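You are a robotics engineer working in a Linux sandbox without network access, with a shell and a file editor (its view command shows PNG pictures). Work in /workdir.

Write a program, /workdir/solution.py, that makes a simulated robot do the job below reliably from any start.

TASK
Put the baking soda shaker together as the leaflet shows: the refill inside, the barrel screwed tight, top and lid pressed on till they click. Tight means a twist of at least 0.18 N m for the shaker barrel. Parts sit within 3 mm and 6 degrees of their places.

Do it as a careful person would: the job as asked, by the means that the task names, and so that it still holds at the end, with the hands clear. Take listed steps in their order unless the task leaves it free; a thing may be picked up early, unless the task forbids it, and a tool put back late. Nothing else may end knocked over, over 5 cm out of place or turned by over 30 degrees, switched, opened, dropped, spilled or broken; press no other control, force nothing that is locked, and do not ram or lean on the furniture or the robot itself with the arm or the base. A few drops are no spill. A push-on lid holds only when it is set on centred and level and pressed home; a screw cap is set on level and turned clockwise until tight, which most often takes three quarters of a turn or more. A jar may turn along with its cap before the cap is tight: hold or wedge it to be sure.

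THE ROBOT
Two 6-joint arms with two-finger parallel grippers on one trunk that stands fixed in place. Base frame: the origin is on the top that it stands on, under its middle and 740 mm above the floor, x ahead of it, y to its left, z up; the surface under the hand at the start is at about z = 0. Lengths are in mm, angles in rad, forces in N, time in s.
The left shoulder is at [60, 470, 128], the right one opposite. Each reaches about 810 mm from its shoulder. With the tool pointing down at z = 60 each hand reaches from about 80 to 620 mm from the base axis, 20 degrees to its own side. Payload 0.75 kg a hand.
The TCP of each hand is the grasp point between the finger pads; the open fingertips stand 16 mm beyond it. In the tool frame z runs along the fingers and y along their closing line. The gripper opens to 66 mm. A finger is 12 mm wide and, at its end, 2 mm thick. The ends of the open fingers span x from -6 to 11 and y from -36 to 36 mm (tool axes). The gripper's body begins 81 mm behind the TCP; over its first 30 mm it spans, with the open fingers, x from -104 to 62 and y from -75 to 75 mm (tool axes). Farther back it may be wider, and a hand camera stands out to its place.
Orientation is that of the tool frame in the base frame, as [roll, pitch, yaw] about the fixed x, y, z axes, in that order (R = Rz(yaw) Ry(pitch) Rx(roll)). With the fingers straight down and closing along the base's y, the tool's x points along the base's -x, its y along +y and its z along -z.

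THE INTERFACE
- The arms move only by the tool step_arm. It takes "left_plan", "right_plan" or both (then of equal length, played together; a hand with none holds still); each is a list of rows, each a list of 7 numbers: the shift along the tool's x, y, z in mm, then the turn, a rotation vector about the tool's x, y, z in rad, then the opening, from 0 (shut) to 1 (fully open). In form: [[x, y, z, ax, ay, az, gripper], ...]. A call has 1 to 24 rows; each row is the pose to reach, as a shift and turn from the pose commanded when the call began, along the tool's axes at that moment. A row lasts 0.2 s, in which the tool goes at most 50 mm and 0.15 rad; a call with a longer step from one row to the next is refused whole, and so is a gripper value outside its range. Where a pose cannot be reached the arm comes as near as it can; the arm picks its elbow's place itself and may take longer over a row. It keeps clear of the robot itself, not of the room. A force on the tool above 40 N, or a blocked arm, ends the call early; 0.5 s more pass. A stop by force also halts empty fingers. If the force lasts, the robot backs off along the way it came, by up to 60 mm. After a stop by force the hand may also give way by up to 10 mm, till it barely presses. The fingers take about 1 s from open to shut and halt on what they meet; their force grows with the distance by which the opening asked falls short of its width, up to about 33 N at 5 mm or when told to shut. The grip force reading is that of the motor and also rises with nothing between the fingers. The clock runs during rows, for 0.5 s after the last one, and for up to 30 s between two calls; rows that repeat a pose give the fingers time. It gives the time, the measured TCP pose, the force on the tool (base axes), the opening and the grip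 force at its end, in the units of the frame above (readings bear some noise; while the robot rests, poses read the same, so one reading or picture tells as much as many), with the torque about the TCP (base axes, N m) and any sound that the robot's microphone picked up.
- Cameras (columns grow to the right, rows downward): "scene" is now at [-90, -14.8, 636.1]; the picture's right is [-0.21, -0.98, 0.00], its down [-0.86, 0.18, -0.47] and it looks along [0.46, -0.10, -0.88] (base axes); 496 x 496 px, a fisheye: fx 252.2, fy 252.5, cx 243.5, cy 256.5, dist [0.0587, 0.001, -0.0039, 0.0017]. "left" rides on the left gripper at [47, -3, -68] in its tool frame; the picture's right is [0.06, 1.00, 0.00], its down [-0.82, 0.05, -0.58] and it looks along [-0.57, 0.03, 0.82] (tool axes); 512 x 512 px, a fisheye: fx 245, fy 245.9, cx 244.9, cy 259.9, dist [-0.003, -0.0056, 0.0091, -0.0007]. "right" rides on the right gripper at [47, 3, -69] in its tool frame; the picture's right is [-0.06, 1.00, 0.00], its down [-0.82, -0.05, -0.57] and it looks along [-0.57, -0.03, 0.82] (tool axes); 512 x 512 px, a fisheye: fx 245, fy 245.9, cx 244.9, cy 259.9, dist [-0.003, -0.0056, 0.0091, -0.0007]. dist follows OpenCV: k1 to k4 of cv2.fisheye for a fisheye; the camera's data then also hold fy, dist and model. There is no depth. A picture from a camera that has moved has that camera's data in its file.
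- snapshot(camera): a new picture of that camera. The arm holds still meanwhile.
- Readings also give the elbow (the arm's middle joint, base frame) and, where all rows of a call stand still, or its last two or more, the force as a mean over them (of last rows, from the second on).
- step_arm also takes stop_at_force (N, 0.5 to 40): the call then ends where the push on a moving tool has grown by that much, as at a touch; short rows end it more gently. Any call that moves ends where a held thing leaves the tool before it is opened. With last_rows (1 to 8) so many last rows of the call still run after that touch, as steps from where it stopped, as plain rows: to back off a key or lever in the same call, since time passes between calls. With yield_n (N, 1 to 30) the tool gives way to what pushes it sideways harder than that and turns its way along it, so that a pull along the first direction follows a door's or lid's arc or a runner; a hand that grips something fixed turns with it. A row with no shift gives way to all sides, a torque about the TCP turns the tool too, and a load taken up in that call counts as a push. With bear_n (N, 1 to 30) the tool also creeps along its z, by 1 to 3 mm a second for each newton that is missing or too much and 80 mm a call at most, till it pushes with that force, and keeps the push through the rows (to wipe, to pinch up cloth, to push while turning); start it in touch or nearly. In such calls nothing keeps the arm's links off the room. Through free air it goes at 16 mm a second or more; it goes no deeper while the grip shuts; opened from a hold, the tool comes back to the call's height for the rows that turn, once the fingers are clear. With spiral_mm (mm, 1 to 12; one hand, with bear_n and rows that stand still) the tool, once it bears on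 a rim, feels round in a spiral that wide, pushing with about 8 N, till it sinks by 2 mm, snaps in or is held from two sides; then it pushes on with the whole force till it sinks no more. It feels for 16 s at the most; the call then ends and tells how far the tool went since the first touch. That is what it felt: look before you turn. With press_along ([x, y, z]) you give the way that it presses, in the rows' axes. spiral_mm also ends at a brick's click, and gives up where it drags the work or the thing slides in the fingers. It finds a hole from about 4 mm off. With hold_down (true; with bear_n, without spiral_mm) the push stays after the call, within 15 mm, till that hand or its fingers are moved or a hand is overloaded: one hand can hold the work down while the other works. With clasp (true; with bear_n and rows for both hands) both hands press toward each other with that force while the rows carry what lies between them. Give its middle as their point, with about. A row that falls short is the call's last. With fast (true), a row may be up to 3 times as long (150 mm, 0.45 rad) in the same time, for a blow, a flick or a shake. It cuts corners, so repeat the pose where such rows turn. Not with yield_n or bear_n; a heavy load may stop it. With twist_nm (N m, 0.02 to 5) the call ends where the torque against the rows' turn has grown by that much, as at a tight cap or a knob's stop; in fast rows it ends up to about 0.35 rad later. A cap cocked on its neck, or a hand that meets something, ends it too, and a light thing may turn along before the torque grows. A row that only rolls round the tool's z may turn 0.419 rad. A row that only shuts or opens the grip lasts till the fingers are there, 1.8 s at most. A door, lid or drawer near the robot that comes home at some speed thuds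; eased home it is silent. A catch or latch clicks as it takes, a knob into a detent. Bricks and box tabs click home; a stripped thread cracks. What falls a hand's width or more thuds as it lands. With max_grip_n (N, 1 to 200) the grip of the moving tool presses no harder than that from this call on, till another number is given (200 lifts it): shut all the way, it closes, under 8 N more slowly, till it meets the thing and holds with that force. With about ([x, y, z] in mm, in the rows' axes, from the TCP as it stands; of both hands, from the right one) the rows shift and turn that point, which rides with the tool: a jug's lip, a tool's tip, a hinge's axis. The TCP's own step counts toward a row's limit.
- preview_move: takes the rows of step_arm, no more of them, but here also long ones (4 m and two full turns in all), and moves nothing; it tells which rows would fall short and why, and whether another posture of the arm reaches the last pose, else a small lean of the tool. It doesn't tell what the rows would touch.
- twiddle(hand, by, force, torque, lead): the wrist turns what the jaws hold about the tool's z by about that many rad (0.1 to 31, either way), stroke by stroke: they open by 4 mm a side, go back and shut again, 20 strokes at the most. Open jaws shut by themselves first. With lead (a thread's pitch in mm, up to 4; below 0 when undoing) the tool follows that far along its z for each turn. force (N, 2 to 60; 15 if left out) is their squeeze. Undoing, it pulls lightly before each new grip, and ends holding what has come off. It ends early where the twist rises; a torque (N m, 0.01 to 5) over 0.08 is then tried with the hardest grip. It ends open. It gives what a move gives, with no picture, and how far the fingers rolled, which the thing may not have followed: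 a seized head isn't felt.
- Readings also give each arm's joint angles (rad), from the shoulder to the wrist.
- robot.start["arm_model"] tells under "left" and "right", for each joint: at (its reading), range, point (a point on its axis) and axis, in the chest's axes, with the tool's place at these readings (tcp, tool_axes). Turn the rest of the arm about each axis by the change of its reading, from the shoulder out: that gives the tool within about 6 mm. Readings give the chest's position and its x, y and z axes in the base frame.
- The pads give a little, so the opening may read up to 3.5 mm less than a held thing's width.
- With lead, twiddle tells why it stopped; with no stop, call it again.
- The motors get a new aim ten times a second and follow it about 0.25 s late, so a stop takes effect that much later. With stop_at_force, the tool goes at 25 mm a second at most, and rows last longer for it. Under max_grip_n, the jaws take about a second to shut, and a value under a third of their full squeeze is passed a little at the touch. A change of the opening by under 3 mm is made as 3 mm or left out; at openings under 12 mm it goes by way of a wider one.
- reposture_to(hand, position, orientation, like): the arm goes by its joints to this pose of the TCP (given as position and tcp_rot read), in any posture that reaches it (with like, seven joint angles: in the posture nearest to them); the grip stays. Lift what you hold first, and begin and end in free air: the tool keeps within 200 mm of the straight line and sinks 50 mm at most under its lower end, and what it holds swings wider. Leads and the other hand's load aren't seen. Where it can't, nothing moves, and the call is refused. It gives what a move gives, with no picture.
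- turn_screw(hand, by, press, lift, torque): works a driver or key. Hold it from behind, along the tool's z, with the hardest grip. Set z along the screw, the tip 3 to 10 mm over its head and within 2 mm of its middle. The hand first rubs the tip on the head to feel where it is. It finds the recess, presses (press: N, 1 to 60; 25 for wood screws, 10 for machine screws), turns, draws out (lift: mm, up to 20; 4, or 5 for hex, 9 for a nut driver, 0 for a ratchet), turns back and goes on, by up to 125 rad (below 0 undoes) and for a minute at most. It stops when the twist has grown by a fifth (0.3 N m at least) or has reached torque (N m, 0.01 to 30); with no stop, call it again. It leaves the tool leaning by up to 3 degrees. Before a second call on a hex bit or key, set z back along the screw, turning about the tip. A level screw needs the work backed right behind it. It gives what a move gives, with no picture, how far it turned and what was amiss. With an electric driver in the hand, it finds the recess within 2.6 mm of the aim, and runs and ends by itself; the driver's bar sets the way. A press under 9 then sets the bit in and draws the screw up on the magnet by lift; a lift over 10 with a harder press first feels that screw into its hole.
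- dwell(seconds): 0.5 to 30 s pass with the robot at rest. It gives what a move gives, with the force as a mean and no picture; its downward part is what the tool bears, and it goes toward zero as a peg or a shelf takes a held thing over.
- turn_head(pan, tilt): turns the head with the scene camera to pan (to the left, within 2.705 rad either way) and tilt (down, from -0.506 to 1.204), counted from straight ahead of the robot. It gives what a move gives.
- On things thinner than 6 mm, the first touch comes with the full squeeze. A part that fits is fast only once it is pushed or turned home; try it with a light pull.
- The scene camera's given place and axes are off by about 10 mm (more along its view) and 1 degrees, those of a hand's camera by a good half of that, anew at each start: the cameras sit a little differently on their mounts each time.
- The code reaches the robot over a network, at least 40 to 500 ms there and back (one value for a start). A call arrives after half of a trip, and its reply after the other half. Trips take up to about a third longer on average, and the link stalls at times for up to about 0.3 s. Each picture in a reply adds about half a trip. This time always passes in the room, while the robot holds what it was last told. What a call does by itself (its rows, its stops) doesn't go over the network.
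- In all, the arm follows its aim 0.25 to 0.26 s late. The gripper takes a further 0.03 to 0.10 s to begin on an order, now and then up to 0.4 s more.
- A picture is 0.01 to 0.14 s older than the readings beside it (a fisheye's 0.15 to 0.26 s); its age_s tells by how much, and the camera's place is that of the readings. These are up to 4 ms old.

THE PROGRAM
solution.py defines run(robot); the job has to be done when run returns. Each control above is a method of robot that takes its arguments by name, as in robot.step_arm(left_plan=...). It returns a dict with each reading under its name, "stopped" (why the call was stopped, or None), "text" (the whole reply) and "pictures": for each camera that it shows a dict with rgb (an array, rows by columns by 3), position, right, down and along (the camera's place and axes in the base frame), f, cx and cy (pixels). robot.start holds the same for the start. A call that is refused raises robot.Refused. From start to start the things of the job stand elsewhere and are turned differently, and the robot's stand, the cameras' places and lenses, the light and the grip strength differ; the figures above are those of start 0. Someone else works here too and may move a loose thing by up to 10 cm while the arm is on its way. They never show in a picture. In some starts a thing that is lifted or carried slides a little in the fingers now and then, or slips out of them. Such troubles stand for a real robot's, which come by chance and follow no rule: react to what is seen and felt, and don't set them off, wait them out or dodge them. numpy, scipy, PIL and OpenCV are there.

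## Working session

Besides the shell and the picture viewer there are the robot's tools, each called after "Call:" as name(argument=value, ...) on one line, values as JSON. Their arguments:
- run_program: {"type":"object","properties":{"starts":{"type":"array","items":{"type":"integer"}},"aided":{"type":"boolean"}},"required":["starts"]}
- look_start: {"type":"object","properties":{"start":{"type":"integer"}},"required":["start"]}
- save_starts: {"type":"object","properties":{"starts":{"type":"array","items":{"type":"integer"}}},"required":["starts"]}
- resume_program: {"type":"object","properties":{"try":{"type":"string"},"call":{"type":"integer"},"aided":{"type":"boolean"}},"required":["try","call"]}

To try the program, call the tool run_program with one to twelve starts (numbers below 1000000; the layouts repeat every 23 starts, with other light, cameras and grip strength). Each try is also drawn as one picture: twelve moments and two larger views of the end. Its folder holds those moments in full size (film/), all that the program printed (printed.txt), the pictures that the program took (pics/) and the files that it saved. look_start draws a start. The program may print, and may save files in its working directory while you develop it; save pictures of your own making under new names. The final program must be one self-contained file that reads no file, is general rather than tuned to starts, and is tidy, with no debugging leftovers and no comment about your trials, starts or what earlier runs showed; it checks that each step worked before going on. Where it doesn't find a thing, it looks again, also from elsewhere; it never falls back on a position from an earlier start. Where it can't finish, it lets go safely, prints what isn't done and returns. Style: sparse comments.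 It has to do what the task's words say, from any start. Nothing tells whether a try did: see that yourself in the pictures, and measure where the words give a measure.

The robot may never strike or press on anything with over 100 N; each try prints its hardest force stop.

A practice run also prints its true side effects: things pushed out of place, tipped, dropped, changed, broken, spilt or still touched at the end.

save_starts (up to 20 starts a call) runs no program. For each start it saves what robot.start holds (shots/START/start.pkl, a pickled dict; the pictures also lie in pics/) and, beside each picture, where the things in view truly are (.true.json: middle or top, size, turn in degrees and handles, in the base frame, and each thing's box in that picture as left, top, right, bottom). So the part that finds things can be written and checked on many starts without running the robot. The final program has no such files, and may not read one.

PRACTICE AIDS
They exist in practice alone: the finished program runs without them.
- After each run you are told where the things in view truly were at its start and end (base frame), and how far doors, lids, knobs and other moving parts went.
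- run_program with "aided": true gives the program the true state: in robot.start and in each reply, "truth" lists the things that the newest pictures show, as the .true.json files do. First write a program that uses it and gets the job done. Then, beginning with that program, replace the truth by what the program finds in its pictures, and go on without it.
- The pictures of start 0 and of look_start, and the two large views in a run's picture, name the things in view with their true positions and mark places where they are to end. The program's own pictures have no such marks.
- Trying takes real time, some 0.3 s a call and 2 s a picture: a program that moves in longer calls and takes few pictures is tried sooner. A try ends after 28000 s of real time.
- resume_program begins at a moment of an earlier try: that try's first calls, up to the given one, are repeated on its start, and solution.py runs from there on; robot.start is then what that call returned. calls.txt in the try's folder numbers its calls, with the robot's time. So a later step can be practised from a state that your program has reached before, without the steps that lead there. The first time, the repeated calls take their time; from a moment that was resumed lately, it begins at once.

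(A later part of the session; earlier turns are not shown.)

```bash
cd /workdir && cat src/a_geom.py src/b_view.py
```

```text
"""Assembles the baking soda shaker: cup, refill, seal, barrel, band, sieve, top, lid."""
from dataclasses import dataclass, replace

import cv2
import numpy as np
from scipy.optimize import linear_sum_assignment
from scipy.spatial.transform import Rotation

UP = np.array([0.0, 0.0, 1.0])
BOARD_SIZE = np.array([410.0, 800.0])
BOARD_TOP = 9.0
TIP = 16.0
OPEN = 66.0


def rot(w):
    return Rotation.from_rotvec(w).as_matrix()


def rotvec(R):
    return Rotation.from_matrix(R).as_rotvec()


def norm(v):
    return np.linalg.norm(v, axis=-1)


def unit(v):
    return v / (np.linalg.norm(v, axis=-1, keepdims=True) + 1e-12)


def across(v, axis):
    return v - (v @ axis)[..., None] * axis


def angle(a, b):
    return np.degrees(np.arctan2(norm(np.cross(a, b)), a @ b))


def swing(a, b):
    return rot(unit(np.cross(a, b)) * np.radians(angle(a, b)))


def downward(yaw):
    return rot(UP * yaw) @ np.diag([-1.0, 1.0, -1.0])


@dataclass(frozen=True)
class Shape:
    """A round part: tubes (inner radius, outer radius, z from, z to) and visible rings (radius, z, weight)."""
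    tubes: tuple
    rings: tuple
    seat: float

    @property
    def height(self):
        return max(t[3] for t in self.tubes)

    @property
    def radius(self):
        return max(t[1] for t in self.tubes)


SHAPES = {
    'cup': Shape(((0, 29.5, 0, 4), (23.4, 29.5, 4, 38.8), (23.4, 25.5, 38.8, 58)),
                 ((30.1, 0, 0.7), (30.0, 4.1, 0.7), (29.5, 38.8, 1), (25.6, 38.9, 0.7), (25.5, 58, 0.7), (23.4, 58, 1.3)), 0.0),
    'refill': Shape(((0, 21.5, 0, 82),), ((21.5, 0, 0.6), (21.5, 82, 1), (21.5, 11.7, 0.5)), 5.0),
    'seal': Shape(((27, 29.5, 0, 8),), ((29.5, 0, 1), (29.5, 8, 1), (27, 0, 1), (27, 8, 1)), 38.8),
    'barrel': Shape(((26.5, 29.5, 0, 12), (23.2, 26.5, 11, 58)),
                    ((29.5, 0, 1), (29.5, 12, 0.7), (26.5, 58, 1), (23.2, 58, 1), (23.2, 11, 1)), 46.8),
    'band': Shape(((28, 30, 0, 28),), ((30, 0, 1), (30, 28, 1), (28, 0, 1), (28, 28, 1)), 58.8),
    'sieve': Shape(((0, 22, 0, 7.6), (0, 26.5, 7.6, 15)),
                   ((22, 0, 0.3), (26.5, 7.6, 0.5), (26.5, 15, 1), (19, 15, 0.7)), 97.2),
    'top': Shape(((0, 30, 0, 23.1), (0, 21.6, 23.1, 31.2)), ((30, 0, 1), (30, 23.1, 1), (21.6, 31.2, 1)), 92.0),
    'lid': Shape(((0, 25, 0, 12.6),), ((25, 0, 1), (25, 12.6, 1)), 115.0),
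}
ORDER = list(SHAPES)


@dataclass(frozen=True)
class Body:
    """A part with the middle of its foot and its axis."""
    name: str
    foot: np.ndarray
    axis: np.ndarray

    @property
    def shape(self):
        return SHAPES[self.name]

    @property
    def middle(self):
        return self.at(self.shape.height / 2)

    @property
    def top(self):
        return self.at(self.shape.height)

    def at(self, z):
        return self.foot + z * self.axis

    def moved(self, shift, R=np.eye(3), about=np.zeros(3)):
        return Body(self.name, about + R @ (self.foot - about) + shift, R @ self.axis)

    def hides(self, points, eye, grow=-0.15):
        P, D = points - self.foot, eye - points
        z, dz = P @ self.axis, D @ self.axis + 1e-9
        P, D = across(P, self.axis), across(D, self.axis)
        a, b, c = (D * D).sum(-1) + 1e-12, (P * D).sum(-1), (P * P).sum(-1)
        hidden = np.zeros(z.shape, bool)
        for inner, outer, z0, z1 in self.shape.tubes:
            t0, t1 = (z0 - grow - z) / dz, (z1 + grow - z) / dz
            lo, hi = np.maximum(np.minimum(t0, t1), 0), np.minimum(np.maximum(t0, t1), 1)
            near, first, last = (a * t * t + 2 * b * t + c for t in (np.clip(-b / a, lo, hi), lo, hi))
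            hidden |= (hi > lo) & (near < (outer + grow) ** 2) & (np.maximum(first, last) > (inner - grow) ** 2 * (inner > 0))
        return hidden

    def outline(self, eye, count=90):
        """Points, tangents and weights of the edges that can be seen from eye."""
        side = across(eye - self.foot, self.axis) + 1e-6
        u, far = unit(side), norm(side)
        v = np.cross(self.axis, u)
        t = (np.arange(count) + 0.5)[:, None] * 2 * np.pi / count
        radial, tangent = np.cos(t) * u + np.sin(t) * v, np.cos(t) * v - np.sin(t) * u
        rows = [(self.at(z) + r * radial, tangent, np.full(count, w)) for r, z, w in self.shape.rings]
        for _, r, z0, z1 in self.shape.tubes:
            if far > 1.02 * r and z1 - z0 > 5.5:
                zs = np.arange(z0 + 1.5, z1 - 1, 180 / count)[:, None]
                weight = np.full(len(zs), np.clip(1.5 * far / norm(eye - self.middle), 0.3, 1))
                for sign in (1, -1):
                    rim = r * (u * r / far + sign * v * np.sqrt(1 - (r / far) ** 2))
                    rows.append((self.at(zs) + rim, np.tile(sign * self.axis, (len(zs), 1)), weight))
        points, tangents, weights = (np.concatenate(column) for column in zip(*rows))
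        seen = ~self.hides(points, eye)
        return points[seen], tangents[seen], weights[seen]


class View:
    """A fisheye picture with its camera's pose."""

    def __init__(self, picture):
        self.rgb = picture['rgb']
        self.focal = np.array([picture['f'], picture['fy']])
        self.centre = np.array([picture['cx'], picture['cy']])
        self.dist = np.array(picture['dist'])
        self.eye = np.array(picture['position'], float)
        self.R = rot(rotvec(np.array([picture['right'], picture['down'], picture['along']]).T))
        self.image = cv2.GaussianBlur(self.rgb.astype(np.float32), (0, 0), 0.7)
        self.floor = 0.15 * np.percentile(self.image, 70)
        dark = cv2.GaussianBlur(self.image.max(2), (0, 0), 1.5) < 9
        rows, columns = np.indices(dark.shape)
        dark &= np.hypot(columns - self.centre[0], rows - self.centre[1]) > 235
        self.blind = cv2.dilate(dark.astype(np.uint8), np.ones((13, 13), np.uint8))
        self.blind[[0, 1, 2, -3, -2, -1]] = self.blind[:, [0, 1, 2, -3, -2, -1]] = 1
        self.fingers = None
        self.maps = None

    def stretch(self, theta):
        return 1 + np.polyval([*self.dist[::-1], 0], theta * theta)

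    def pixel(self, points):
        X = (points - self.eye) @ self.R
        r = np.hypot(X[..., 0], X[..., 1]) + 1e-9
        theta = np.arctan2(r, X[..., 2])
        return self.centre + self.focal * X[..., :2] * (theta * self.stretch(theta) / r)[..., None]

    def ray(self, pixels):
        m = (np.asarray(pixels, float) - self.centre) / self.focal
        r = norm(m) + 1e-9
        theta = r
        for _ in range(8):
            theta = r / self.stretch(theta)
        return np.concatenate([m * (np.sin(theta) / r)[..., None], np.cos(theta)[..., None]], -1) @ self.R.T

    def sample(self, pixels, image=None):
        image = self.image if image is None else image
        flat = pixels.reshape(-1, 2).astype(np.float32)
        grid = np.concatenate([flat, np.zeros((1024 - len(flat) % 1024, 2), np.float32)]).reshape(-1, 1024, 2)
        values = cv2.remap(image, grid, None, cv2.INTER_LINEAR, borderMode=cv2.BORDER_REPLICATE)
        return values.reshape((-1,) + image.shape[2:])[:len(flat)].reshape(pixels.shape[:-1] + image.shape[2:])

    def sees(self, points):
        pixels = self.pixel(points)
        seen = self.sample(pixels, self.blind) == 0
        if self.fingers:
            mask, tcp, closing, width = self.fingers
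            seen &= (self.sample(pixels, mask) == 0) | (abs((points - tcp) @ closing) < width / 2 - 1.5)
        return seen

    def normals(self, points, tangents):
        pixels = self.pixel(points)
        t = unit(self.pixel(points + 0.05 * tangents) - pixels)
        return pixels, t[:, ::-1] * [1, -1]

    def slopes(self, points, normals):
        """Pixels along the normals for each mm that the points move."""
        here = self.pixel(points)
        return np.stack([((self.pixel(points + 0.01 * e) - here) * normals).sum(1) / 0.01 for e in np.eye(3)], 1)

    def nearest_edges(self, pixels, normals, reach, image=None):
        """Offset and contrast of the likeliest smooth edge along each normal; a grey image must brighten along it."""
        offsets = np.arange(-int(2 * reach + 2), int(2 * reach + 2) + 0.1, 0.5)
        steps = np.r_[offsets[0] - 0.5, offsets, offsets[-1] + 0.5]
        line = pixels[:, None] + steps[:, None] * normals[:, None]
        along = 1.5 * (normals[:, ::-1] * [1, -1])[:, None]
        strip = self.sample(np.stack([line - along, line, line + along]), image).mean(0)
        change, level = strip[:, 2:] - strip[:, :-2], strip[:, 1:-1]
        i = np.arange(len(pixels))
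        if image is None:
            linked = (norm(np.diff(pixels, axis=0)) < 12) & ((normals[1:] * normals[:-1]).sum(1) > 0.9)
            trio = change[np.stack([i - np.r_[False, linked], i, i + np.r_[linked, False]])]
            mean = trio.mean(0)
            change, level = norm(mean) - 0.8 * norm(trio - mean).mean(0), level.mean(-1)
        change = np.maximum(change, 0)
        contrast = change / (level + self.floor)
        peak = (change[:, 1:-1] >= change[:, :-2]) & (change[:, 1:-1] > change[:, 2:])
        merit = peak * np.sqrt(np.minimum(contrast[:, 1:-1], 0.25)) * np.exp(-0.5 * (offsets[1:-1] / reach) ** 2)
        k = merit.argmax(1) + 1
        a, b, c = change[i, k - 1], change[i, k], change[i, k + 1]
        found = merit.max(1) > 0
        return found * (offsets[k] + 0.25 * (a - c) / np.minimum(a - 2 * b + c, -1e-6)), found * contrast[i, k]

    def edge_sums(self, pixels, normals, weights, reach):
        """Mean contrast across an outline for each shift of it by up to reach pixels."""
        if self.maps is None:
            gx, gy = (cv2.Sobel(self.image, cv2.CV_32F, i, 1 - i, scale=1 / 8) for i in (1, 0))
            level = cv2.GaussianBlur(self.image.mean(2), (0, 0), 1.5) + self.floor
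            xx, xy, yy = ((a * b).sum(2) / level ** 2 for a, b in ((gx, gx), (gx, gy), (gy, gy)))
            maps = []
            for t in np.arange(8) * np.pi / 8:
                c, s = float(np.cos(t)), float(np.sin(t))
                contrast = np.sqrt(np.clip(xx * c * c + 2 * xy * c * s + yy * s * s, 0, 0.01))
                maps.append(cv2.GaussianBlur(contrast * (1 - self.blind), (0, 0), 0.9))
            self.maps = np.pad(maps - 0.7 * np.roll(maps, 4, 0), ((0, 0), (150, 150), (150, 150)))
        turns = np.round(np.arctan2(normals[:, 1], normals[:, 0]) * 8 / np.pi).astype(int) % 8
        total = np.zeros((2 * reach + 1,) * 2, np.float32)
        for k, (x, y), w in zip(turns, np.round(pixels).astype(int) + 150, weights.tolist()):
            total += w * self.maps[k, y - reach:y + reach + 1, x - reach:x + reach + 1]
        return total / (weights.sum() + 5)


def visible_edges(view, body, others, count=90):
    points, tangents, weights = body.outline(view.eye, count)
    seen = view.sees(points)
    for other in others:
        if other is not body:
            seen &= ~other.hides(points, view.eye, 0.1)
    return points[seen], tangents[seen], weights[seen]


def spread(bodies, shift, tilt, own=None):
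    """Covariance of the bodies' poses: a shared shift (mm) and tilt (degrees), and each one's own (side, height, tilt)."""
    link = np.zeros((6 * len(bodies), 6))
    private = np.zeros((6 * len(bodies),) * 2)
    for i, body in enumerate(bodies):
        link[6 * i:6 * i + 6] = np.eye(6)
        link[6 * i:6 * i + 3, 3:] = np.cross(np.eye(3), body.middle - bodies[-1].top).T
        side, height, lean = own[i] if own else (0.01, 0.01, 0.01)
        axial = np.outer(body.axis, body.axis)
        private[6 * i:6 * i + 3, 6 * i:6 * i + 3] = side ** 2 * (np.eye(3) - axial) + height ** 2 * axial
        private[6 * i + 3:6 * i + 6, 6 * i + 3:6 * i + 6] = np.radians(lean) ** 2 * np.eye(3)
    shared = np.zeros((6, 6))
    shared[:3, :3] = shift if np.ndim(shift) == 2 else np.diag(np.broadcast_to(shift, 3) ** 2.0)
    shared[3:, 3:] = np.radians(tilt) ** 2 * np.eye(3)
    return link @ shared @ link.T + private


COARSE = (2.5, 2, 1.5, 1.2, 1, 0.8, 0.8)
FINE = (1.5, 1.5, 1.2, 1, 0.8, 0.8)


@dataclass
class Fit:
    bodies: list
    matches: list
    merit: float
    misfit: float

    @property
    def body(self):
        return self.bodies[-1]


def shares(pixels, normals):
    """Less than one where outlines run over the same edge in the picture."""
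    apart = pixels[:, None] - pixels
    aside = (apart * normals[:, None]).sum(-1)
    near = np.exp(-(apart * apart).sum(-1) / 50) * (abs(aside) < 1.3) * (abs(normals @ normals.T) > 0.9)
    i = np.arange(len(pixels))
    return (near * (abs(i[:, None] - i) < 7)).sum(1) / near.sum(1)


def refine(view, bodies, expected, cov, screens=(), reaches=COARSE):
    """Fits the bodies' edges to the picture, held near the expected poses."""
    stiffness = np.linalg.inv(cov)
    for reach in reaches:
        edges = [visible_edges(view, body, [*bodies, *screens]) for body in bodies]
        points, tangents, weights = (np.concatenate(column) for column in zip(*edges))
        if len(points) < 10:
            return Fit(expected, [0.0] * len(bodies), -np.inf, 0.0)
        owner = np.repeat(np.arange(len(bodies)), [len(edge[0]) for edge in edges])
        pixels, normals = view.normals(points, tangents)
        offsets, contrast = view.nearest_edges(pixels, normals, reach)
        strength = weights * np.clip((contrast - 0.006) / 0.035, 0, 1)
        slopes = view.slopes(points, normals)
        J = np.zeros((len(points), len(bodies), 6))
        middles = np.array([body.middle for body in bodies])[owner]
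        J[np.arange(len(points)), owner] = np.hstack([slopes, np.cross(points - middles, slopes)])
        J = J.reshape(len(points), -1)
        JW = J.T * (2 * strength / reach ** 2 / (1 + (2 * offsets / reach) ** 2))
        off = np.concatenate([[*(b.middle - e.middle), *np.cross(e.axis, b.axis)] for b, e in zip(bodies, expected)])
        step = np.linalg.solve(JW @ J + stiffness, JW @ offsets - stiffness @ off)
        bodies = [b.moved(x[:3], rot(x[3:]), b.middle) for b, x in zip(bodies, step.reshape(-1, 6))]
    share = shares(pixels, normals)
    hits = np.bincount(owner, share * strength * np.exp(-0.5 * (offsets / 0.6) ** 2), len(bodies))
    totals = np.bincount(owner, share * weights, len(bodies))
    misfit = off @ stiffness @ off
    return Fit(bodies, list(hits / (totals + 5)), hits.sum() - 0.2 * totals.sum() - 0.7 * misfit, misfit)


def locate(view, expected, shift, tilt, own=None, screens=(), keep=4, cov=None):
    """Searches for bodies that lie within about twice shift (mm) and tilt (degrees) of the expected poses."""
    cov = spread(expected, shift, tilt, own) if cov is None else cov
    pivot = expected[-1].top
    sight, far = unit(pivot - view.eye), norm(pivot - view.eye)
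    reach = int(np.clip(2.2 * np.max(shift) * view.focal[0] / far, 3, 110))
    u = unit(np.cross(expected[-1].axis, sight))
    v = np.cross(expected[-1].axis, u)
    leans = [np.zeros(3)]
    for ring in np.arange(3.0, min(1.6 * tilt, 10) + 0.1, 3.0):
        turns = np.linspace(0, 2 * np.pi, 6, endpoint=False) + ring
        leans += [np.radians(ring) * (np.cos(t) * u + np.sin(t) * v) for t in turns]
    steps = int(min(2 * np.max(shift), 24) / (0.022 * far))
    shifts = np.arange(-reach, reach + 1) * far / view.focal[0] / np.max(shift)
    penalty = 0.0006 * (shifts[:, None] ** 2 + shifts ** 2)
    guesses = []
    for lean in leans:
        for depth in np.arange(-steps, steps + 1) * 0.022 * far:
            bodies = [b.moved(depth * sight, rot(lean), pivot) for b in expected]
            edges = [visible_edges(view, b, [*bodies, *screens], 48) for b in bodies]
            points, tangents, weights = (np.concatenate(column) for column in zip(*edges))
            if len(points) > 10:
                sums = view.edge_sums(*view.normals(points, tangents), weights, reach) - penalty
                row, column = np.unravel_index(sums.argmax(), sums.shape)
                turn = swing(sight, view.ray(view.pixel(pivot) + [column - reach, row - reach]))
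                guesses.append((sums.max(), [b.moved(0, turn, view.eye) for b in bodies]))
    guesses.sort(key=lambda guess: -guess[0])
    starts = [expected] + [bodies for _, bodies in guesses[:keep]]
    best = max((refine(view, bodies, expected, cov, screens) for bodies in starts), key=lambda fit: fit.merit)
    for lean in np.radians([3.0, 1.5] if tilt < 2.5 else [6.0, 3.0, 1.5]):
        starts = [[b.moved(0, rot(lean * way), best.body.top) for b in best.bodies] for way in (u, -u, v, -v)]
        best = max([best] + [refine(view, bodies, expected, cov, screens, FINE) for bodies in starts], key=lambda fit: fit.merit)
    return best
```

```bash
cd /workdir && cat src/c_arm.py
```

```text
class Failed(Exception):
    pass


# Edges of one finger in the tool frame, with y counted from the half opening: far edge, tip, outer edge.
FINGER_EDGES = np.array([[[-2.9, -0.06, 15.9], [-24.3, 5.97, -42.0]],
                         [[5.2, -0.07, 16.4], [-3.3, -0.07, 16.2]],
                         [[7.1, 2.67, 15.3], [15.0, 20.2, -24.3]]])
JOINTS = [0, 1, 3, 4, 5, 6]
SAG = np.array([0.0, -17.0, -12.0, 0.0, 0.0, 0.0]) / 1000
STICK = np.array([3.0, 12.0, 5.0, 1.5, 2.0, 2.0]) / 1000
SLACK = np.array([5.0, 10.0]) / 1000


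def finger_edges(width):
    points, tangents = [], []
    for side in (1, -1):
        for (a, b), count, outward in zip(FINGER_EDGES, (24, 8, 18), (-1, -1, 1)):
            points.append((np.linspace(a, b, count) + [0, width / 2, 0]) * [1, side, 1])
            tangents.append(np.tile(unit(b - a) * [1, side, 1] * side * outward, (count, 1)))
    return np.concatenate(points), np.concatenate(tangents)


class Arm:
    """One arm. Its poses are in the frame of its own readings, which is a little off the base frame."""

    def __init__(self, robot, side):
        self.robot, self.side = robot, side
        self.sign = 1 if side == 'left' else -1
        model, chest = robot.start['arm_model'][side], np.array(robot.start['chest position'])
        self.q0 = np.array(model['at'])[JOINTS]
        self.limits = np.array(model['range'])[JOINTS]
        self.pivots = np.array(model['point'])[JOINTS] + chest
        self.axes = unit(np.array(model['axis'])[JOINTS])
        self.tool0 = np.array(model['tcp']) + chest, rot(rotvec(np.array(model['tool_axes']).T))
        self.shoulder = self.pivots[1]
        self.trim = np.zeros(6)
        self.grip = 1.0
        self.heard = ''
        self.read(robot.start)
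        self.aim = self.p, self.R
        self.mount = None

    def forward(self, q):
        R, t, axes, pivots = np.eye(3), np.zeros(3), [], []
        for axis, pivot, turn in zip(self.axes, self.pivots, rot(self.axes * (q - self.q0)[:, None])):
            axes.append(R @ axis)
            pivots.append(R @ pivot + t)
            t, R = t + R @ (pivot - turn @ pivot), R @ turn
        p, axes = R @ self.tool0[0] + t, np.array(axes)
        return p, R @ self.tool0[1], np.vstack([np.cross(axes, p - np.array(pivots)).T, axes.T])

    def inverse(self, p, R, q):
        for _ in range(40):
            p_now, R_now, J = self.forward(q)
            error = np.r_[p - p_now, rotvec(R @ R_now.T)]
            if norm(error[:3]) + 300 * norm(error[3:]) < 0.005:
                return q
            step = np.linalg.lstsq(J, error, rcond=None)[0]
            q = q + step * min(1, 0.3 / abs(step).max())
        return None

    def bearing(self, p):
        return np.arctan2(p[1] - self.shoulder[1], p[0] - self.shoulder[0])

    def posture(self, p, R, margin=0.1):
        """Joint angles for a pose in the usual elbow-up posture, or None if it is out of reach."""
        wrist = p - 200 * R[:, 2]
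        bearing = self.bearing(wrist)
        roll = rotvec(R @ (swing(-UP, R[:, 2]) @ downward(bearing)).T) @ -R[:, 2]
        q = self.inverse(p, R, np.array([bearing * self.axes[0, 2], 0.1, 1.6, 0, 1.4, (roll * np.sign(self.axes[5, 2]))]))
        if q is None or (q < self.limits[:, 0] + margin).any() or (q > self.limits[:, 1] - margin).any() or q[2] < 0.35:
            return None
        return q

    def read(self, reply):
        self.reply = reply
        self.p = np.array(reply[self.side + '_position'])
        self.R = Rotation.from_euler('xyz', reply[self.side + '_tcp_rot']).as_matrix()
        self.width = reply[self.side + '_width']
        self.force = np.array(reply[self.side + '_ft_force'])
        self.torque = np.array(reply[self.side + '_ft_torque'])
        q = np.array(reply[self.side + '_joint angles'])[JOINTS]
        exact = self.inverse(self.p, self.R, q)
        self.q = q if exact is None else exact
        self.heard += ' '.join(line for line in reply['text'].split('\n') if line.startswith('heard'))

    def lead(self, q, way=0):
        """How far the joints have to be aimed beyond q to get there against weight and friction."""
        load = np.ones(6)
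        load[1] = norm((self.forward(q)[0] - self.shoulder)[:2]) / 450
        return load * (SAG + way * STICK) + self.trim

    def play(self, poses, **options):
        """Sends commanded poses; False if the call ended early."""
        for first in range(0, len(poses), 24):
            p0, R0 = self.aim
            part = poses[first:first + 24]
            rows = [[*map(float, R0.T @ (p - p0)), *map(float, rotvec(R0.T @ R)), self.grip] for p, R in part]
            reply = self.robot.step_arm(**{self.side + '_plan': rows}, **options)
            self.read(reply)
            self.aim = part[-1]
            if reply['stopped'] or 'out of reach' in reply['text']:
                self.aim = self.p, self.R
                return False
        return True

    def move(self, p, R=None, step=35.0, turn=0.11, lever=TIP, free=True, **options):
        """Goes straight to a pose. The wrist stands in for turns of base and shoulder too small to beat their friction."""
        R = self.R if R is None else R
        shift, twist = p - self.p, rotvec(self.R.T @ R)
        count = int(max(norm(shift) / step, norm(twist) / turn)) + 1
        path = [self.q]
        for k in range(1, count + 1):
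            path.append(self.inverse(self.p + shift * k / count, self.R @ rot(twist * k / count), path[-1]))
            if path[-1] is None:
                raise Failed(f'the {self.side} hand cannot reach {np.round(p)}')
        path = np.array(path)
        spared = (self.q - path)[:, :2] * (abs(self.q - path)[:, :2].max(0) < SLACK)
        J = self.forward(path[-1])[2]
        J = J[:3] + np.cross(J[3:].T, lever * R[:, 2]).T
        path[:, :2] += spared
        path[:, 2:5] -= np.linalg.solve(J[:, 2:5], J[:, :2] @ spared.T).T
        poses = [self.aim]
        for before, q in zip(path, path[1:]):
            way = np.clip((q - before) * count / 0.001, -1, 1)
            poses += self.bridge(poses[-1], self.forward(q + self.lead(q, way))[:2])
        done = self.play(poses[1:] + poses[-1:] * (norm(shift) > 10 * count), **options)
        TRACE('move', side=self.side, start=path[0], want=q, cmd=q + self.lead(q, way), got=self.q, way=way, err=self.p + lever * self.R[:, 2] - p - lever * R[:, 2], size=shift, free=free and done, p=p, F=self.force)  #dbg
        if done and free:
            self.trim = np.clip(self.trim + 0.4 * (q - self.q), -0.02, 0.02)
        return done

    @staticmethod
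    def bridge(a, b):
        shift, twist = b[0] - a[0], rotvec(a[1].T @ b[1])
        count = int(max(norm(shift) / 49, norm(twist) / 0.148)) + 1
        return [(a[0] + shift * k / count, a[1] @ rot(twist * k / count)) for k in range(1, count + 1)]

    def settle(self, p, R=None, side=0.7, height=2.0, tries=3, lever=TIP, **options):
        R = self.R if R is None else R
        for _ in range(tries):
            if not self.move(p, R, lever=lever, **options):
                return False
            miss = R.T @ (p - self.p + lever * (R - self.R)[:, 2])
            if norm(miss[:2]) < side and abs(miss[2]) < height:
                break
        return True

    def jump(self, p, R):
        """Goes by the joints through free air, which also makes the commanded pose known again."""
        q = self.posture(p, R, 0.02)
        like = {} if q is None else {'like': [float(x) for x in np.insert(q, 2, 0)]}
        euler = [float(x) for x in Rotation.from_matrix(R).as_euler('xyz')]
        self.read(self.robot.reposture_to(hand=self.side, position=[float(x) for x in p], orientation=euler, **like))
        self.aim = p, R

    def set_grip(self, width, force=200):
        self.grip = float(np.clip(width / OPEN, 0, 1))
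        for _ in range(4):
            before = self.width
            self.play([self.aim], max_grip_n=force)
            if abs(self.width - before) < 0.3 or abs(self.width - width) < 2:
                break

    def calibrate(self):
        """Finds the camera's place on the hand from the outline of the open fingers."""
        view = View(self.robot.snapshot(camera=self.side)['pictures'][self.side])
        view.eye, view.R = self.R.T @ (view.eye - self.p), self.R.T @ view.R
        given = view.R
        points, tangents = finger_edges(self.width)
        grey = view.image.mean(2)
        soft = cv2.GaussianBlur(np.log(grey + 10), (0, 0), 2)
        normals = view.normals(points, tangents)[1]
        line = np.arange(-21, 21.1, 1.5)
        shifts = np.stack(np.meshgrid(line[2:-2], line[4:-4], line), -1).reshape(-1, 3)
        pixels = view.pixel(points[::2] - shifts[:, None])
        rise = view.sample(pixels + 3 * normals[::2], soft) - view.sample(pixels - 3 * normals[::2], soft)
        view.eye = view.eye + shifts[np.minimum(rise, 0.8).mean(1).argmax()]
        for reach in (4, 3, 2, 1.5, 1, 1):
            pixels, normals = view.normals(points, tangents)
            offsets, contrast = view.nearest_edges(pixels, normals, reach, grey)
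            slopes = view.slopes(points, normals)
            J = -np.hstack([slopes, np.cross(points - view.eye, slopes)])
            JW = J.T * (np.clip(contrast / 0.1, 0, 1) / (1 + (2 * offsets / reach) ** 2))
            hold = np.diag([0, 0, 0, 2500, 2500, 2500])
            step = np.linalg.solve(JW @ J + hold, JW @ offsets - hold[:, 3:] @ rotvec(view.R @ given.T))
            view.eye, view.R = view.eye + step[:3], rot(step[3:]) @ view.R
        self.mount = view.eye, view.R
        return np.mean((abs(offsets) < 0.6) & (contrast > 0.05)) > 0.8

    def look(self):
        view = View(self.robot.snapshot(camera=self.side)['pictures'][self.side])
        self.place_camera(view)
        TRACE('look', side=self.side, view=view, p=self.p, R=self.R, width=self.width, mount=self.mount, q=self.q)  #dbg
        return view

    def place_camera(self, view):
        view.eye, view.R = self.p + self.R @ self.mount[0], self.R @ self.mount[1]
        mask = np.zeros(view.rgb.shape[:2], np.uint8)
        points = view.pixel(finger_edges(self.width)[0] @ self.R.T + self.p)
        for finger in (points[:50], points[50:]):
            far, tip, outer = finger[:24], finger[24:32], finger[32:]
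            wide = np.sign(outer[-1, 0] - tip[0, 0]) * 400
            polygon = np.vstack([far[::-1], tip[::-1], outer, outer[-1] + [wide, -15], [outer[-1, 0] + wide, 600], [far[-1, 0], 600]])
            cv2.fillPoly(mask, [np.round(polygon).astype(np.int32)], 1)
        view.fingers = cv2.dilate(mask, np.ones((7, 7), np.uint8)), self.p, self.R[:, 1], self.width

    def to_tool(self, body):
        return body.moved(-self.R.T @ self.p, self.R.T)

    def from_tool(self, body):
        return body.moved(self.p, self.R)
```

```bash
cd /workdir && cat dev/proto.py dev/dbg.py dev/build.py dev/lib.py dev/show.py
```

```text
@dataclass(frozen=True)
class Hold:
    tips: float
    width: float
    force: float
HOLDS = {'cup': Hold(46, 51, 20), 'refill': Hold(64, 43, 8), 'seal': Hold(3.8, 59, 3), 'barrel': Hold(38, 53, 30),
         'band': Hold(14, 60, 6), 'sieve': Hold(9.5, 53, 10), 'top': Hold(10, 60, 20), 'lid': Hold(4, 50, 20)}
PLAY = {'cup': (0.01, 0.01, 0.01), 'refill': (1.0, 2, 0.7), 'seal': (0.8, 2, 0.5), 'barrel': (0.3, 2, 0.3), 'band': (0.8, 2, 0.5),
        'sieve': (0.6, 2, 0.5), 'top': (0.3, 2, 0.3), 'lid': (0.3, 2, 0.3)}
MOUTH = {'refill': 58, 'seal': 58, 'barrel': 58, 'band': 104.8, 'sieve': 104.8, 'top': 112.2, 'lid': 123.2}
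BASE = {'refill': 'cup', 'seal': 'cup', 'barrel': 'cup', 'band': 'barrel', 'sieve': 'barrel', 'top': 'sieve', 'lid': 'top'}
NAMES={'shaker cup':'cup','baking soda refill':'refill','shaker seal':'seal','grip band':'band','lump sieve':'sieve','shaker barrel':'barrel','sprinkler top':'top','shaker lid':'lid','shaker board':'board','shaker leaflet':'leaflet'}
LONG={b:a for a,b in NAMES.items()}

def hand_points():
    back = np.linspace(0, 97, 12)
    fingers = [[x, side * y, TIP - t] for t in back for x in (-6 - 0.32 * t, 2, 11 + 0.15 * t)
               for y in (OPEN / 2 + 1, min(OPEN / 2 + 3 + 0.45 * t, 75)) for side in (1, -1)]
    body = [[x, y, z] for x in np.linspace(-104, 62, 12) for y in np.linspace(-75, 75, 11) for z in (-81, -115)]
    camera = [[x, y, -52] for x in np.linspace(28, 76, 5) for y in np.linspace(-25, 25, 5)]
    return np.array(fingers + body + camera)
HAND = hand_points()

def distance(points, body):
    P = points - body.middle
    side = norm(across(P, body.axis)) - body.shape.radius
    height = abs(P @ body.axis) - body.shape.height / 2
    return np.hypot(np.maximum(side, 0), np.maximum(height, 0)) + np.minimum(np.maximum(side, height), 0)

class Job:
    def __init__(s, robot):
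        s.robot = robot
        s.arms = [Arm(robot, side) for side in ('left', 'right')]
        s.stack = []
        s.parts = {}
        s.seen = {}
    def tr(s, name):
        t = s.robot.truth[LONG[name]]; return np.array(t['centre']), t['tilt'], t['yaw']
    def survey(s):
        s.robot.snapshot(camera='scene')
        for n in ORDER:
            if n in [b.name for b in s.stack]: continue
            c, tilt, yaw = s.tr(n)
            axis = np.array([-np.sin(np.radians(tilt)), 0, np.cos(np.radians(tilt))])
            s.parts[n] = Body(n, c - axis * SHAPES[n].height / 2, axis)
    def park(s, arm):
        if arm.p[2] < 165: arm.move(np.r_[arm.p[:2], 175])
        p = np.array([300, 470 * arm.sign, 230.])
        arm.move(p, downward(0.0), step=45, turn=0.13)
    def plan(s, body):
        others = [b for b in s.parts.values() if b.name != body.name] + s.stack
        options = []
        for arm in s.arms:
            p = body.at(HOLDS[body.name].tips + TIP)
            for roll in np.arange(-2.0, 2.01, 0.2):
                R = swing(UP, body.axis) @ downward(arm.bearing(p) + roll)
                if arm.posture(p, R) is None or arm.posture(p + 70 * body.axis, R) is None: continue
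                pts = HAND @ R.T + p
                room = min([distance(pts, b).min() for b in others] + [norm(pts[:, :2]).min() - 45])
                options.append((min(room, 25) - 3 * abs(roll) - 0.03 * norm(p - arm.shoulder), room, roll, arm, R))
        best = max(options, key=lambda o: o[0]); SAY('plan', body.name, best[3].side, 'room', best[1], 'roll', best[2])
        return best[3], best[4]
    def find(s, arm, body, shift, tilt, view=None, screens=()):
        view = view or arm.look()
        fit = locate(view, [body], shift, tilt, screens=screens)
        TRACE('fit', view=view, bodies=fit.bodies, matches=fit.matches)
        SAY('  find', body.name, 'match', fit.matches[0], 'moved', fit.body.middle - body.middle, 'ang', angle(fit.body.axis, body.axis), 'tool', arm.to_tool(fit.body).foot, 'axis', np.degrees(arm.to_tool(fit.body).axis[:2]), 'true', *s.tr(body.name))
        return fit
    def go(s, arm, p, R=None, **k):
        arm.settle(p, R, **k)
        SAY('  go err', arm.R.T @ (arm.p - p), 'rot', np.degrees(rotvec(arm.R.T @ R)) if R is not None else '', 'F', arm.force)
    def pick(s, name):
        for attempt in range(3):
            body = s.parts[name]; hold = HOLDS[name]; H = body.shape.height
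            arm, R = s.plan(body)
            for other in s.arms:
                if other is not arm and other.sign * other.p[1] < 440: s.park(other)
            p = body.at(H + TIP + 30)
            high = max(p[2], 170)
            if arm.p[2] < high - 10: arm.move(np.r_[arm.p[:2], high])
            arm.move(np.r_[p[:2], high], R, step=45, turn=0.13)
            arm.jump(np.r_[p[:2], high], R)
            arm.move(p, R)
            fit = s.find(arm, body, 8, 4)
            if fit.matches[0] > 0.4:
                body = fit.body; R = swing(-R[:, 2], body.axis) @ R
                arm.move(body.at(H + TIP + 8), R)
                fit = s.find(arm, body, 2, 3)
                if fit.matches[0] > 0.4: break
            arm.move(np.r_[arm.p[:2], 185]); s.park(arm); s.survey()
        body = fit.body; R = swing(-R[:, 2], body.axis) @ R
        s.go(arm, body.at(H + TIP + 5) - R[:, 0], R, side=1.0, height=3)
        for k in range(4):
            arm.move(body.at(hold.tips + TIP) - R[:, 0], R, step=6)
            body = s.find(arm, body, 1.5, 1.5).body
            miss = arm.to_tool(body).at(hold.tips) - [1, 0, TIP]
            if abs(miss[0]) < 1.5 and abs(miss[1]) < 1.2 and abs(miss[2]) < min(1.2 + hold.tips / 20, 3): break
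        arm.set_grip(0, hold.force)
        SAY('grip', name, arm.width, arm.reply[arm.side + '_grip_force'])
        held = arm.to_tool(body); held = held.moved(-held.at(hold.tips) * [0, 1, 0])
        arm.move(arm.p + 45 * body.axis, step=15)
        fit = s.find(arm, arm.from_tool(held), 1.5, 2)
        held = arm.to_tool(fit.body)
        SAY('lifted', name, arm.width)
        if fit.matches[0] < 0.3: raise Failed('lost')
        del s.parts[name]
        return arm, held
    def pose(s, arm, held, foot, axis, R=None):
        R = arm.R if R is None else R
        R = swing(R @ held.axis, axis) @ R
        return foot - R @ held.foot, R
    def release(s, arm, rise=50):
        arm.set_grip(OPEN)
        arm.move(arm.p - rise * arm.R[:, 2], step=15, free=False)
    def site(s):
        best = None
        for x in range(200, 281, 10):
            for y in range(-60, 61, 10):
                room = min(norm(b.middle[:2] - [x, y]) for b in s.parts.values() if b.name != 'cup')
                reach = np.hypot(x - 60, 470 + abs(y))
                score = min(room, 120) - max(reach - 510, 0) * 1.0
                if best is None or score > best[0]: best = score, np.array([x, y, 9.0]), room
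        SAY('site', best)
        return best[1]
    def set_cup(s):
        site = s.site()
        arm, held = s.pick('cup')
        R = downward(arm.bearing(site))
        p, R = s.pose(arm, held, site + 100 * UP, unit(UP + arm.from_tool(held).axis), R)
        arm.move(np.r_[arm.p[:2], p[2]])
        arm.move(p, R)
        arm.move(p - 88 * UP, R)
        for k in range(10):
            z = arm.p[2]
            arm.move(np.r_[p[:2], z - 5], R, free=False)
            SAY('down', arm.p, arm.force)
            if arm.p[2] > z - 2 and k: break
        cup = arm.from_tool(held)
        s.release(arm, 35)
        cup = s.find(arm, cup, 3, 3).body
        s.stack = [cup]
    def see_stack(s, arm, view, stack, shift, tilt, screens=(), own=None):
        fit = locate(view, stack, shift, tilt, own or [PLAY[b.name] for b in stack], screens)
        TRACE('fit', view=view, bodies=fit.bodies, matches=fit.matches)
        cup = fit.bodies[0]
        SAY('  stack', np.round(fit.matches, 2).tolist(), 'moved', arm.R.T @ (fit.body.top - stack[-1].top), 'ang', angle(cup.axis, stack[0].axis), 'cup', cup.foot, np.degrees(cup.axis[:2]), 'seats', np.array([(b.foot - cup.foot) @ cup.axis for b in fit.bodies]), 'side', np.array([norm(across(b.foot - cup.foot, cup.axis)) for b in fit.bodies]))
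        return fit.bodies
    def rel(s, name):
        return s.tr(name)[0] - s.tr('cup')[0] + UP * (29 - SHAPES[name].height / 2)
    def add(s, name):
        arm, held = s.pick(name)
        stack = s.stack
        cup = stack[0]
        height = max((b.top - cup.foot) @ cup.axis for b in stack)
        R = downward(arm.bearing(cup.foot) + (2.4 if name == 'barrel' else 1.8))
        p, R = s.pose(arm, held, cup.at(height + 18), cup.axis, R)
        aside = p - 50 * R[:, 0]
        safe = max(aside[2], 110 + held.foot[2])
        arm.move(np.r_[arm.p[:2], safe])
        arm.move(np.r_[aside[:2], safe], R, step=40)
        s.go(arm, aside, R, side=4, height=4)
        view = arm.look()
        held = arm.to_tool(s.find(arm, arm.from_tool(held), 1.5, 2, view).body)
        stack = s.see_stack(arm, view, stack, 6, 3, [arm.from_tool(held)])
        i = ORDER.index(BASE[name]); rim = stack[i].shape.height
        goal = height + 9 - (stack[i].top - stack[0].foot) @ stack[0].axis
        for k in range(16):
            p, R = s.pose(arm, held, stack[i].at(rim + goal), stack[0].axis)
            arm.move(p, R, step=15 if goal > 0 else 4, lever=held.foot[2], free=goal > 0)
            view = arm.look()
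            held = arm.to_tool(s.find(arm, arm.from_tool(held), 0.7, 1, view, stack).body)
            stack = s.see_stack(arm, view, stack, 0.8, 0.4, [arm.from_tool(held)], [(0.1, 0.1, 0.1)] * len(stack))
            rel = arm.from_tool(held).foot - stack[i].top
            level, off = rel @ stack[0].axis, norm(across(rel, stack[0].axis))
            SAY('  goal', goal, 'level', level, 'off', arm.R.T @ across(rel, stack[0].axis), 'F', arm.force, 'true', s.rel(name))
            if level < -2.5: break
            goal = 3 if level > 7 or off > (0.7 if level > 0.5 else 1.3) else min(level, 1) - 5
        else: raise Failed('no way in')
        base = stack[i]
        for k in range(12):
            before = arm.p[2]
            want = SHAPES[name].seat - 2 - (base.top - stack[0].foot) @ stack[0].axis
            goal = max(level - 20, min(want + 3, level - 3))
            p, R = s.pose(arm, held, base.at(rim + goal), stack[0].axis)
            arm.move(p, R, step=4, lever=held.foot[2], free=False)
            held = arm.to_tool(s.find(arm, arm.from_tool(held), 1, 2, None, stack).body)
            new = (arm.from_tool(held).foot - base.top) @ base.axis
            SAY('  goal', goal, 'level', new, 'F', arm.force, 'w', arm.width, 'true', s.rel(name))
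            stuck = new > level - 1; level = new
            if stuck and k: break
        if name == 'barrel':
            for stroke in range(4):
                for k in range(4):
                    p, R = arm.aim
                    arm.play([(p, R @ rot(UP * 0.2 * i)) for i in range(1, 7)], bear_n=12, twist_nm=0.35)
                    s.robot.snapshot(camera='scene')
                    SAY('  screw', k, arm.p, np.degrees(arm.R[:2, 2]), 'q', np.round(arm.q[5], 2), 'F', arm.force, 'T', arm.torque.tolist(), 'true', *s.tr('barrel'), *s.tr('cup'))
                    if arm.reply['stopped']: break
                if arm.reply['stopped']: break
                arm.set_grip(OPEN)
                p, R = arm.aim
                arm.play([(p, R @ rot(-UP * 0.4 * i)) for i in range(1, 13)])
                SAY('  back', arm.p)
                s.find(arm, arm.from_tool(held), 3, 2)
                arm.set_grip(0, 30)
        if name in ('top', 'lid'):
            for force in (10, 18, 28):
                arm.play([arm.aim] * 12, bear_n=force)
                held = arm.to_tool(s.find(arm, arm.from_tool(held), 2, 2, None, stack).body)
                SAY('  pressed', force, arm.p, 'F', arm.force, 'true', s.rel(name), arm.heard)
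                if 'click' in arm.reply['text']: break
        placed = arm.from_tool(held)
        s.release(arm, max(b.top[2] for b in stack + [placed]) + 15 + TIP - arm.p[2])
        s.stack = s.see_stack(arm, arm.look(), stack + [placed], 3, 1.5)
        SAY('PLACED', name, 'true', s.rel(name), s.tr(name)[1], s.tr('cup'))

def run(robot):
    job = Job(robot)
    for arm in job.arms:
        SAY('cal', arm.calibrate(), arm.mount[0])
        arm.jump(np.array([300, 470 * arm.sign, 230.]), downward(0.0))
    robot.turn_head(pan=0, tilt=1.2)
    job.survey()
    job.set_cup()
    for name in ORDER[1:]:
        job.add(name)
    for arm in job.arms: job.park(arm)
import pickle as _pickle, traceback as _tb, time as _time, zlib as _zlib
_LOG = []
def TRACE(kind, **k):
    if 'view' in k:
        v = k.pop('view')
        if kind in ('look', 'scene'):
            v.index = sum(1 for e in _LOG if e['kind'] in ('look', 'scene'))
            k['pic'] = dict(png=cv2.imencode('.png', v.rgb)[1], f=v.focal[0], fy=v.focal[1], cx=v.centre[0], cy=v.centre[1], dist=v.dist, position=v.eye, right=v.R[:, 0], down=v.R[:, 1], along=v.R[:, 2])
        k['index'] = getattr(v, 'index', None)
    for key, x in list(k.items()):
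        if isinstance(x, (list, tuple)) and x and isinstance(x[0], Body): k[key] = [(b.name, b.foot, b.axis) for b in x]
    _LOG.append(dict(kind=kind, call=_Spy.n, **k))
def SAY(*a):
    with np.printoptions(precision=1, suppress=True, linewidth=200):
        print(f'[{_Spy.n} {_Spy.t:.0f}s v{sum(1 for e in _LOG if e["kind"] in ("look", "scene")) - 1}]', *[round(float(x), 2) if isinstance(x, (float, np.floating)) else x for x in a])
class _Spy:
    n = 0; t = 0
    def __init__(s, robot): s._r = robot; s.start = robot.start; s.Refused = robot.Refused; s.truth = {}; s._truth(robot.start)
    def _truth(s, r):
        for t in r.get('truth') or []: s.truth[t['name']] = t
    def __getattr__(s, name):
        f = getattr(s._r, name)
        def call(**k):
            r = f(**k); _Spy.n += 1; _Spy.t = r.get('time_s', _Spy.t); s._truth(r)
            extra = [l for l in r['text'].split('\n') if not l.startswith(('time_s', 'left_', 'right_', 'chest', 'head', 'left joints', 'right joints', 'taken', 'stops so far'))]
            if extra or r['stopped']: SAY('  <', name, extra or r['stopped'])
            _LOG.append(dict(kind='call', call=_Spy.n, name=name, args=k, reply={a: b for a, b in r.items() if a not in ('pictures', 'text')}))
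            return r
        return call
_run = run
def run(robot):
    t0 = _time.time(); c0 = _time.process_time()
    try: _run(_Spy(robot))
    except Exception: print(_tb.format_exc())
    finally:
        _pickle.dump(_LOG, open('log.pkl', 'wb')); print('real', round(_time.time() - t0), 'cpu', round(_time.process_time() - c0))
import sys,glob
final='final' in sys.argv
extra=[a for a in sys.argv[1:] if a.endswith('.py')]
s=''.join(open(f).read() for f in sorted(glob.glob('/workdir/src/*.py')))
if final: s=''.join(l for l in s.splitlines(True) if not l.rstrip().endswith('#dbg'))
else: s+=''.join('\n'+open(f).read() for f in extra)+'\n'+open('/workdir/dev/dbg.py').read()
open('/workdir/solution.py','w').write(s); compile(s,'solution.py','exec'); print(len(s.splitlines()),'lines')
import glob,pickle,sys,json
for _f in sorted(glob.glob('/workdir/src/*.py')): exec(compile(open(_f).read(),_f,'exec'))
def TRACE(*a,**k): pass
def SAY(*a): print(*a)
np.set_printoptions(suppress=True,linewidth=200,precision=1)
NAMES={'shaker cup':'cup','baking soda refill':'refill','shaker seal':'seal','grip band':'band','lump sieve':'sieve','shaker barrel':'barrel','sprinkler top':'top','shaker lid':'lid','shaker board':'board','shaker leaflet':'leaflet'}
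def getlog(run):
    d=glob.glob(f'/workdir/runs/{int(run):03d}_*')[0]; return pickle.load(open(d+'/log.pkl','rb'))
def getview(log,i):
    e=[e for e in log if e['kind'] in('look','scene')][i]; p=dict(e['pic']); p['rgb']=cv2.imdecode(p['png'],1); v=View(p)
    if e['kind']=='look':
        a=Arm.__new__(Arm); a.p,a.R,a.width,a.mount=e['p'],e['R'],e['width'],e['mount']; a.place_camera(v); v.arm=a
    v.e=e; return v
def B(l): return [Body(*x) for x in l]
def draw(v,bodies,S=500,box=None,text='',screens=()):
    pts=[v.pixel(visible_edges(v,b,[*bodies,*screens],60)[0]) for b in bodies]
    if box is None:
        P=np.concatenate(pts+[np.zeros((0,2))])
        if len(P)<2: box=(0,0,512)
        else: mid=(P.min(0)+P.max(0))/2; h=int((P.max(0)-P.min(0)).max()/2+14); box=(int(mid[0])-h,int(mid[1])-h,2*h)
    x0,y0,w=box; k=S/w; M=np.array([[k,0,(0.5-x0)*k-0.5],[0,k,(0.5-y0)*k-0.5]])
    im=cv2.warpAffine(v.rgb,M,(S,S),flags=cv2.INTER_CUBIC); im=(255*(im/255.)**0.75).astype(np.uint8)
    for p,col in zip(pts,[(255,0,255),(0,255,0),(0,80,255),(255,128,0),(0,255,255)]*4):
        for q in p@M[:,:2].T+M[:,2]: cv2.circle(im,(int(q[0]*16),int(q[1]*16)),15,col,-1,cv2.LINE_AA,4)
    cv2.putText(im,text,(4,16),0,0.5,(0,0,0),3); cv2.putText(im,text,(4,16),0,0.5,(255,255,0),1)
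    return im
def grid(ims,path='/tmp/a.png',cols=4):
    S=ims[0].shape[0]; cols=min(cols,len(ims)); rows=(len(ims)+cols-1)//cols; M=np.zeros((rows*S,cols*S,3),np.uint8)
    for i,im in enumerate(ims): M[i//cols*S:(i//cols+1)*S,i%cols*S:(i%cols+1)*S]=im
    cv2.imwrite(path,M[...,::-1])
def plot(series,title='',W=800,H=190):
    im=np.full((H,W,3),255,np.uint8); A=np.concatenate([np.asarray(s,float) for s in series]); lo,hi=A.min(),A.max(); hi+=1e-6; pad=0.08*(hi-lo); lo-=pad; hi+=pad
    st=10**np.floor(np.log10((hi-lo)/3)); st*=1 if (hi-lo)/st<9 else 2 if (hi-lo)/st<16 else 5
    Y=lambda y:(H*(hi-np.asarray(y,float))/(hi-lo))
    for g in np.arange(np.ceil(lo/st),hi/st)*st: cv2.line(im,(0,int(Y(g))),(W,int(Y(g))),(220,220,220)); cv2.putText(im,'%g'%round(g,4),(0,int(Y(g))),0,0.35,(0,0,0))
    for s,c in zip(series,[(0,0,0),(255,0,0),(0,0,255),(0,150,0)]):
        P=np.stack([np.linspace(25,W-5,len(s)),Y(s)],1).astype(np.int32); cv2.polylines(im,[P],False,c,1,cv2.LINE_AA)
        for p in P: cv2.circle(im,tuple(map(int,p)),2,c,-1)
    cv2.putText(im,title,(W-150,14),0,0.5,(0,0,0)); im[-1]=0; return im
# usage: show.py RUN idx idx ... [full] [raw]  -> /tmp/a.png with fits drawn
import sys; sys.path.insert(0,'/workdir/dev')
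from lib import *
log=getlog(sys.argv[1]); ims=[]; idx=[]
for a in sys.argv[2:]:
    if a[0].isdigit(): idx+=list(range(int(a.split('-')[0]),int(a.split('-')[-1])+1))
S=400 if len(idx)>6 else 560
for i in idx:
    v=getview(log,i); fits=[e for e in log if e['kind']=='fit' and e['index']==i]
    last={tuple(b[0] for b in e['bodies']):e for e in fits}
    bodies=[b for e in last.values() for b in B(e['bodies'])]
    ims.append(draw(v,[] if 'raw' in sys.argv else bodies,S,(0,0,512) if 'full' in sys.argv else None,f"v{i} "+' '.join('%.2f'%m for e in last.values() for m in e['matches'])))
grid(ims,cols=4 if len(idx)>6 else 3)
```

```bash
cd /workdir && sed -i 's/poses\[-1:\] \* (norm(shift) > 10 \* count)/poses[-1:] * int(norm(shift) > 10 * count)/' src/c_arm.py && grep -n "poses\[-1:\]" src/c_arm.py && python3 dev/build.py dev/proto.py
```

```text
130:        done = self.play(poses[1:] + poses[-1:] * int(norm(shift) > 10 * count), **options)
833 lines
```

Call:
run_program(starts=[19], aided=true)

```text
start 19: the program ran to its end; ended at 109 s after 91 calls; force stops 0; side effects: sh seal is still touched; picture: runs/011_start19/film.png
truly, at the start (base frame, mm): shaker cup middle [254.0, 125.0, 38.0], turned 15.0 degrees; baking soda refill middle [256.0, 251.0, 50.0], turned 135.0 degrees; shaker seal middle [306.0, 396.0, 13.0], turned -92.0 degrees; grip band middle [280.0, 0.0, 23.0], turned -22.0 degrees; lump sieve middle [197.0, -228.0, 17.0], turned 31.0 degrees; shaker barrel middle [218.0, 374.0, 38.0], turned -32.0 degrees; sprinkler top middle [298.0, -173.0, 25.0], turned 11.0 degrees; shaker lid middle [109.0, 76.0, 6.0], turned -167.0 degrees; shaker board middle [357.0, 84.0, 5.0], turned -92.0 degrees; shaker leaflet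 middle [677.0, 80.0, 133.0], turned -90.0 degrees
truly, at the end (base frame, mm): shaker cup middle [190.0, -27.0, 38.0], turned 2.0 degrees; baking soda refill middle [190.0, -26.0, 55.0], turned -148.0 degrees; shaker seal middle [305.0, 394.0, 57.0], turned -91.0 degrees; grip band middle [280.0, 0.0, 23.0], turned -22.0 degrees; lump sieve middle [197.0, -228.0, 17.0], turned 31.0 degrees; shaker barrel middle [218.0, 374.0, 38.0], turned -32.0 degrees; sprinkler top middle [298.0, -173.0, 25.0], turned 11.0 degrees; shaker lid middle [109.0, 76.0, 6.0], turned -167.0 degrees; shaker board middle [357.0, 84.0, 5.0], turned -92.0 degrees
0.1] ang 0.91 tool [ 0.2 -0.6 78.5] axis [-0.2  0.7] true [189. -27.  82.] 1 -149.0
[65 76s v18]   goal -26.28 level -26.28 F [  5.5 -19.3   0.7] w 42.5 true [ 0.  2. 32.]
[67 78s v19]   find refill match 0.65 moved [-0.3 -0.2  0.2] ang 0.37 tool [ 0.8 -0.8 78.3] axis [-0.5  0.8] true [190. -28.  68.] 1 -149.0
[67 78s v19]   goal -46.28 level -40.84 F [ 0.6 -5.   2.2] w 42.5 true [ 1.  1. 18.]
[69 80s v20]   find refill match 0.67 moved [-0.   0.1  0. ] ang 0.18 tool [ 0.7 -0.6 78.3] axis [-0.5  0.6] true [190. -27.  59.] 1 -148.0
[69 80s v20]   goal -52.0 level -49.27 F [ 0.  -2.7  2.9] w 42.5 true [1. 1. 9.]
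[71 81s v21]   find refill match 0.65 moved [-0.2  0.   0.1] ang 0.29 tool [ 1.  -0.3 78.2] axis [-0.7  0.4] true [190. -26.  55.] 0 -148.0
[71 81s v21]   goal -52.27 level -52.8 F [  3.7 -13.1   0.9] w 42.5 true [0. 1. 5.]
[73 83s v22]   find refill match 0.64 moved [-0.3  0.3  0.4] ang 0.86 tool [ 1.3  0.7 77.8] axis [-0.9 -0.4] true [190. -26.  55.] 0 -148.0
[73 83s v22]   goal -55.8 level -52.88 F [  3.2 -13.7   5.5] w 42.5 true [0. 1. 5.]
[76 86s v23]   stack [0.6, 0.65] moved [-2.7  1.1  0.8] ang 0.56 cup [204.5 -13.8   8.5] [-2.4 -2.7] seats [0.  2.9] side [0.  0.8]
[76 86s v23] PLACED refill true [0. 1. 5.] 0 (array([190., -27.,  38.]), 0, 2.0)
[76 86s v23] plan seal left room 22.2 roll -2.0
[81 96s v24]   find seal match 0.81 moved [-0.3  5.  -1.4] ang 3.4 tool [ 2.7 -4.2 56.4] axis [-2.   2.9] true [306. 396.  13.] 0 -92.0
[83 98s v25]   find seal match 0.69 moved [ 0.9 -1.4  0.3] ang 0.77 tool [ 0.4  2.1 32.4] axis [ 0.5 -0.3] true [306. 396.  13.] 0 -92.0
[84 100s v25]   go err [-0.1 -0.1  0.7] rot [ 0.1 -0.6 -0.3] F [ 1.  -0.2  3.9]
[86 101s v26]   find seal match 0.67 moved [ 0.1 -1.2 -0.1] ang 0.38 tool [-0.2  1.2 19.9] axis [ 0.4 -0. ] true [306. 396.  13.] 0 -92.0
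[89 107s v26] grip seal 27.6 4.8
[91 108s v27]   find seal match 0.22 moved [-3.7  2.4  0.5] ang 2.38 tool [ 0.  -4.5 18. ] axis [-1.1  1.7] true [305. 394.  57.] 1 -91.0
[91 108s v27] lifted seal 27.6
Traceback (most recent call last):
  File "solution.py", line 830, in run
    try: _run(_Spy(robot))
         ~~~~^^^^^^^^^^^^^
  File "solution.py", line 795, in run
    job.add(name)
    ~~~~~~~^^^^^^
  File "solution.py", line 720, in add
    arm, held = s.pick(name)
                ~~~~~~^^^^^^
  File "solution.py", line 674, in pick
    if fit.matches[0] < 0.3: raise Failed('lost')
                             ^^^^^^^^^^^^^^^^^^^^
<run_path>.Failed: lost

real 101 cpu 9
```

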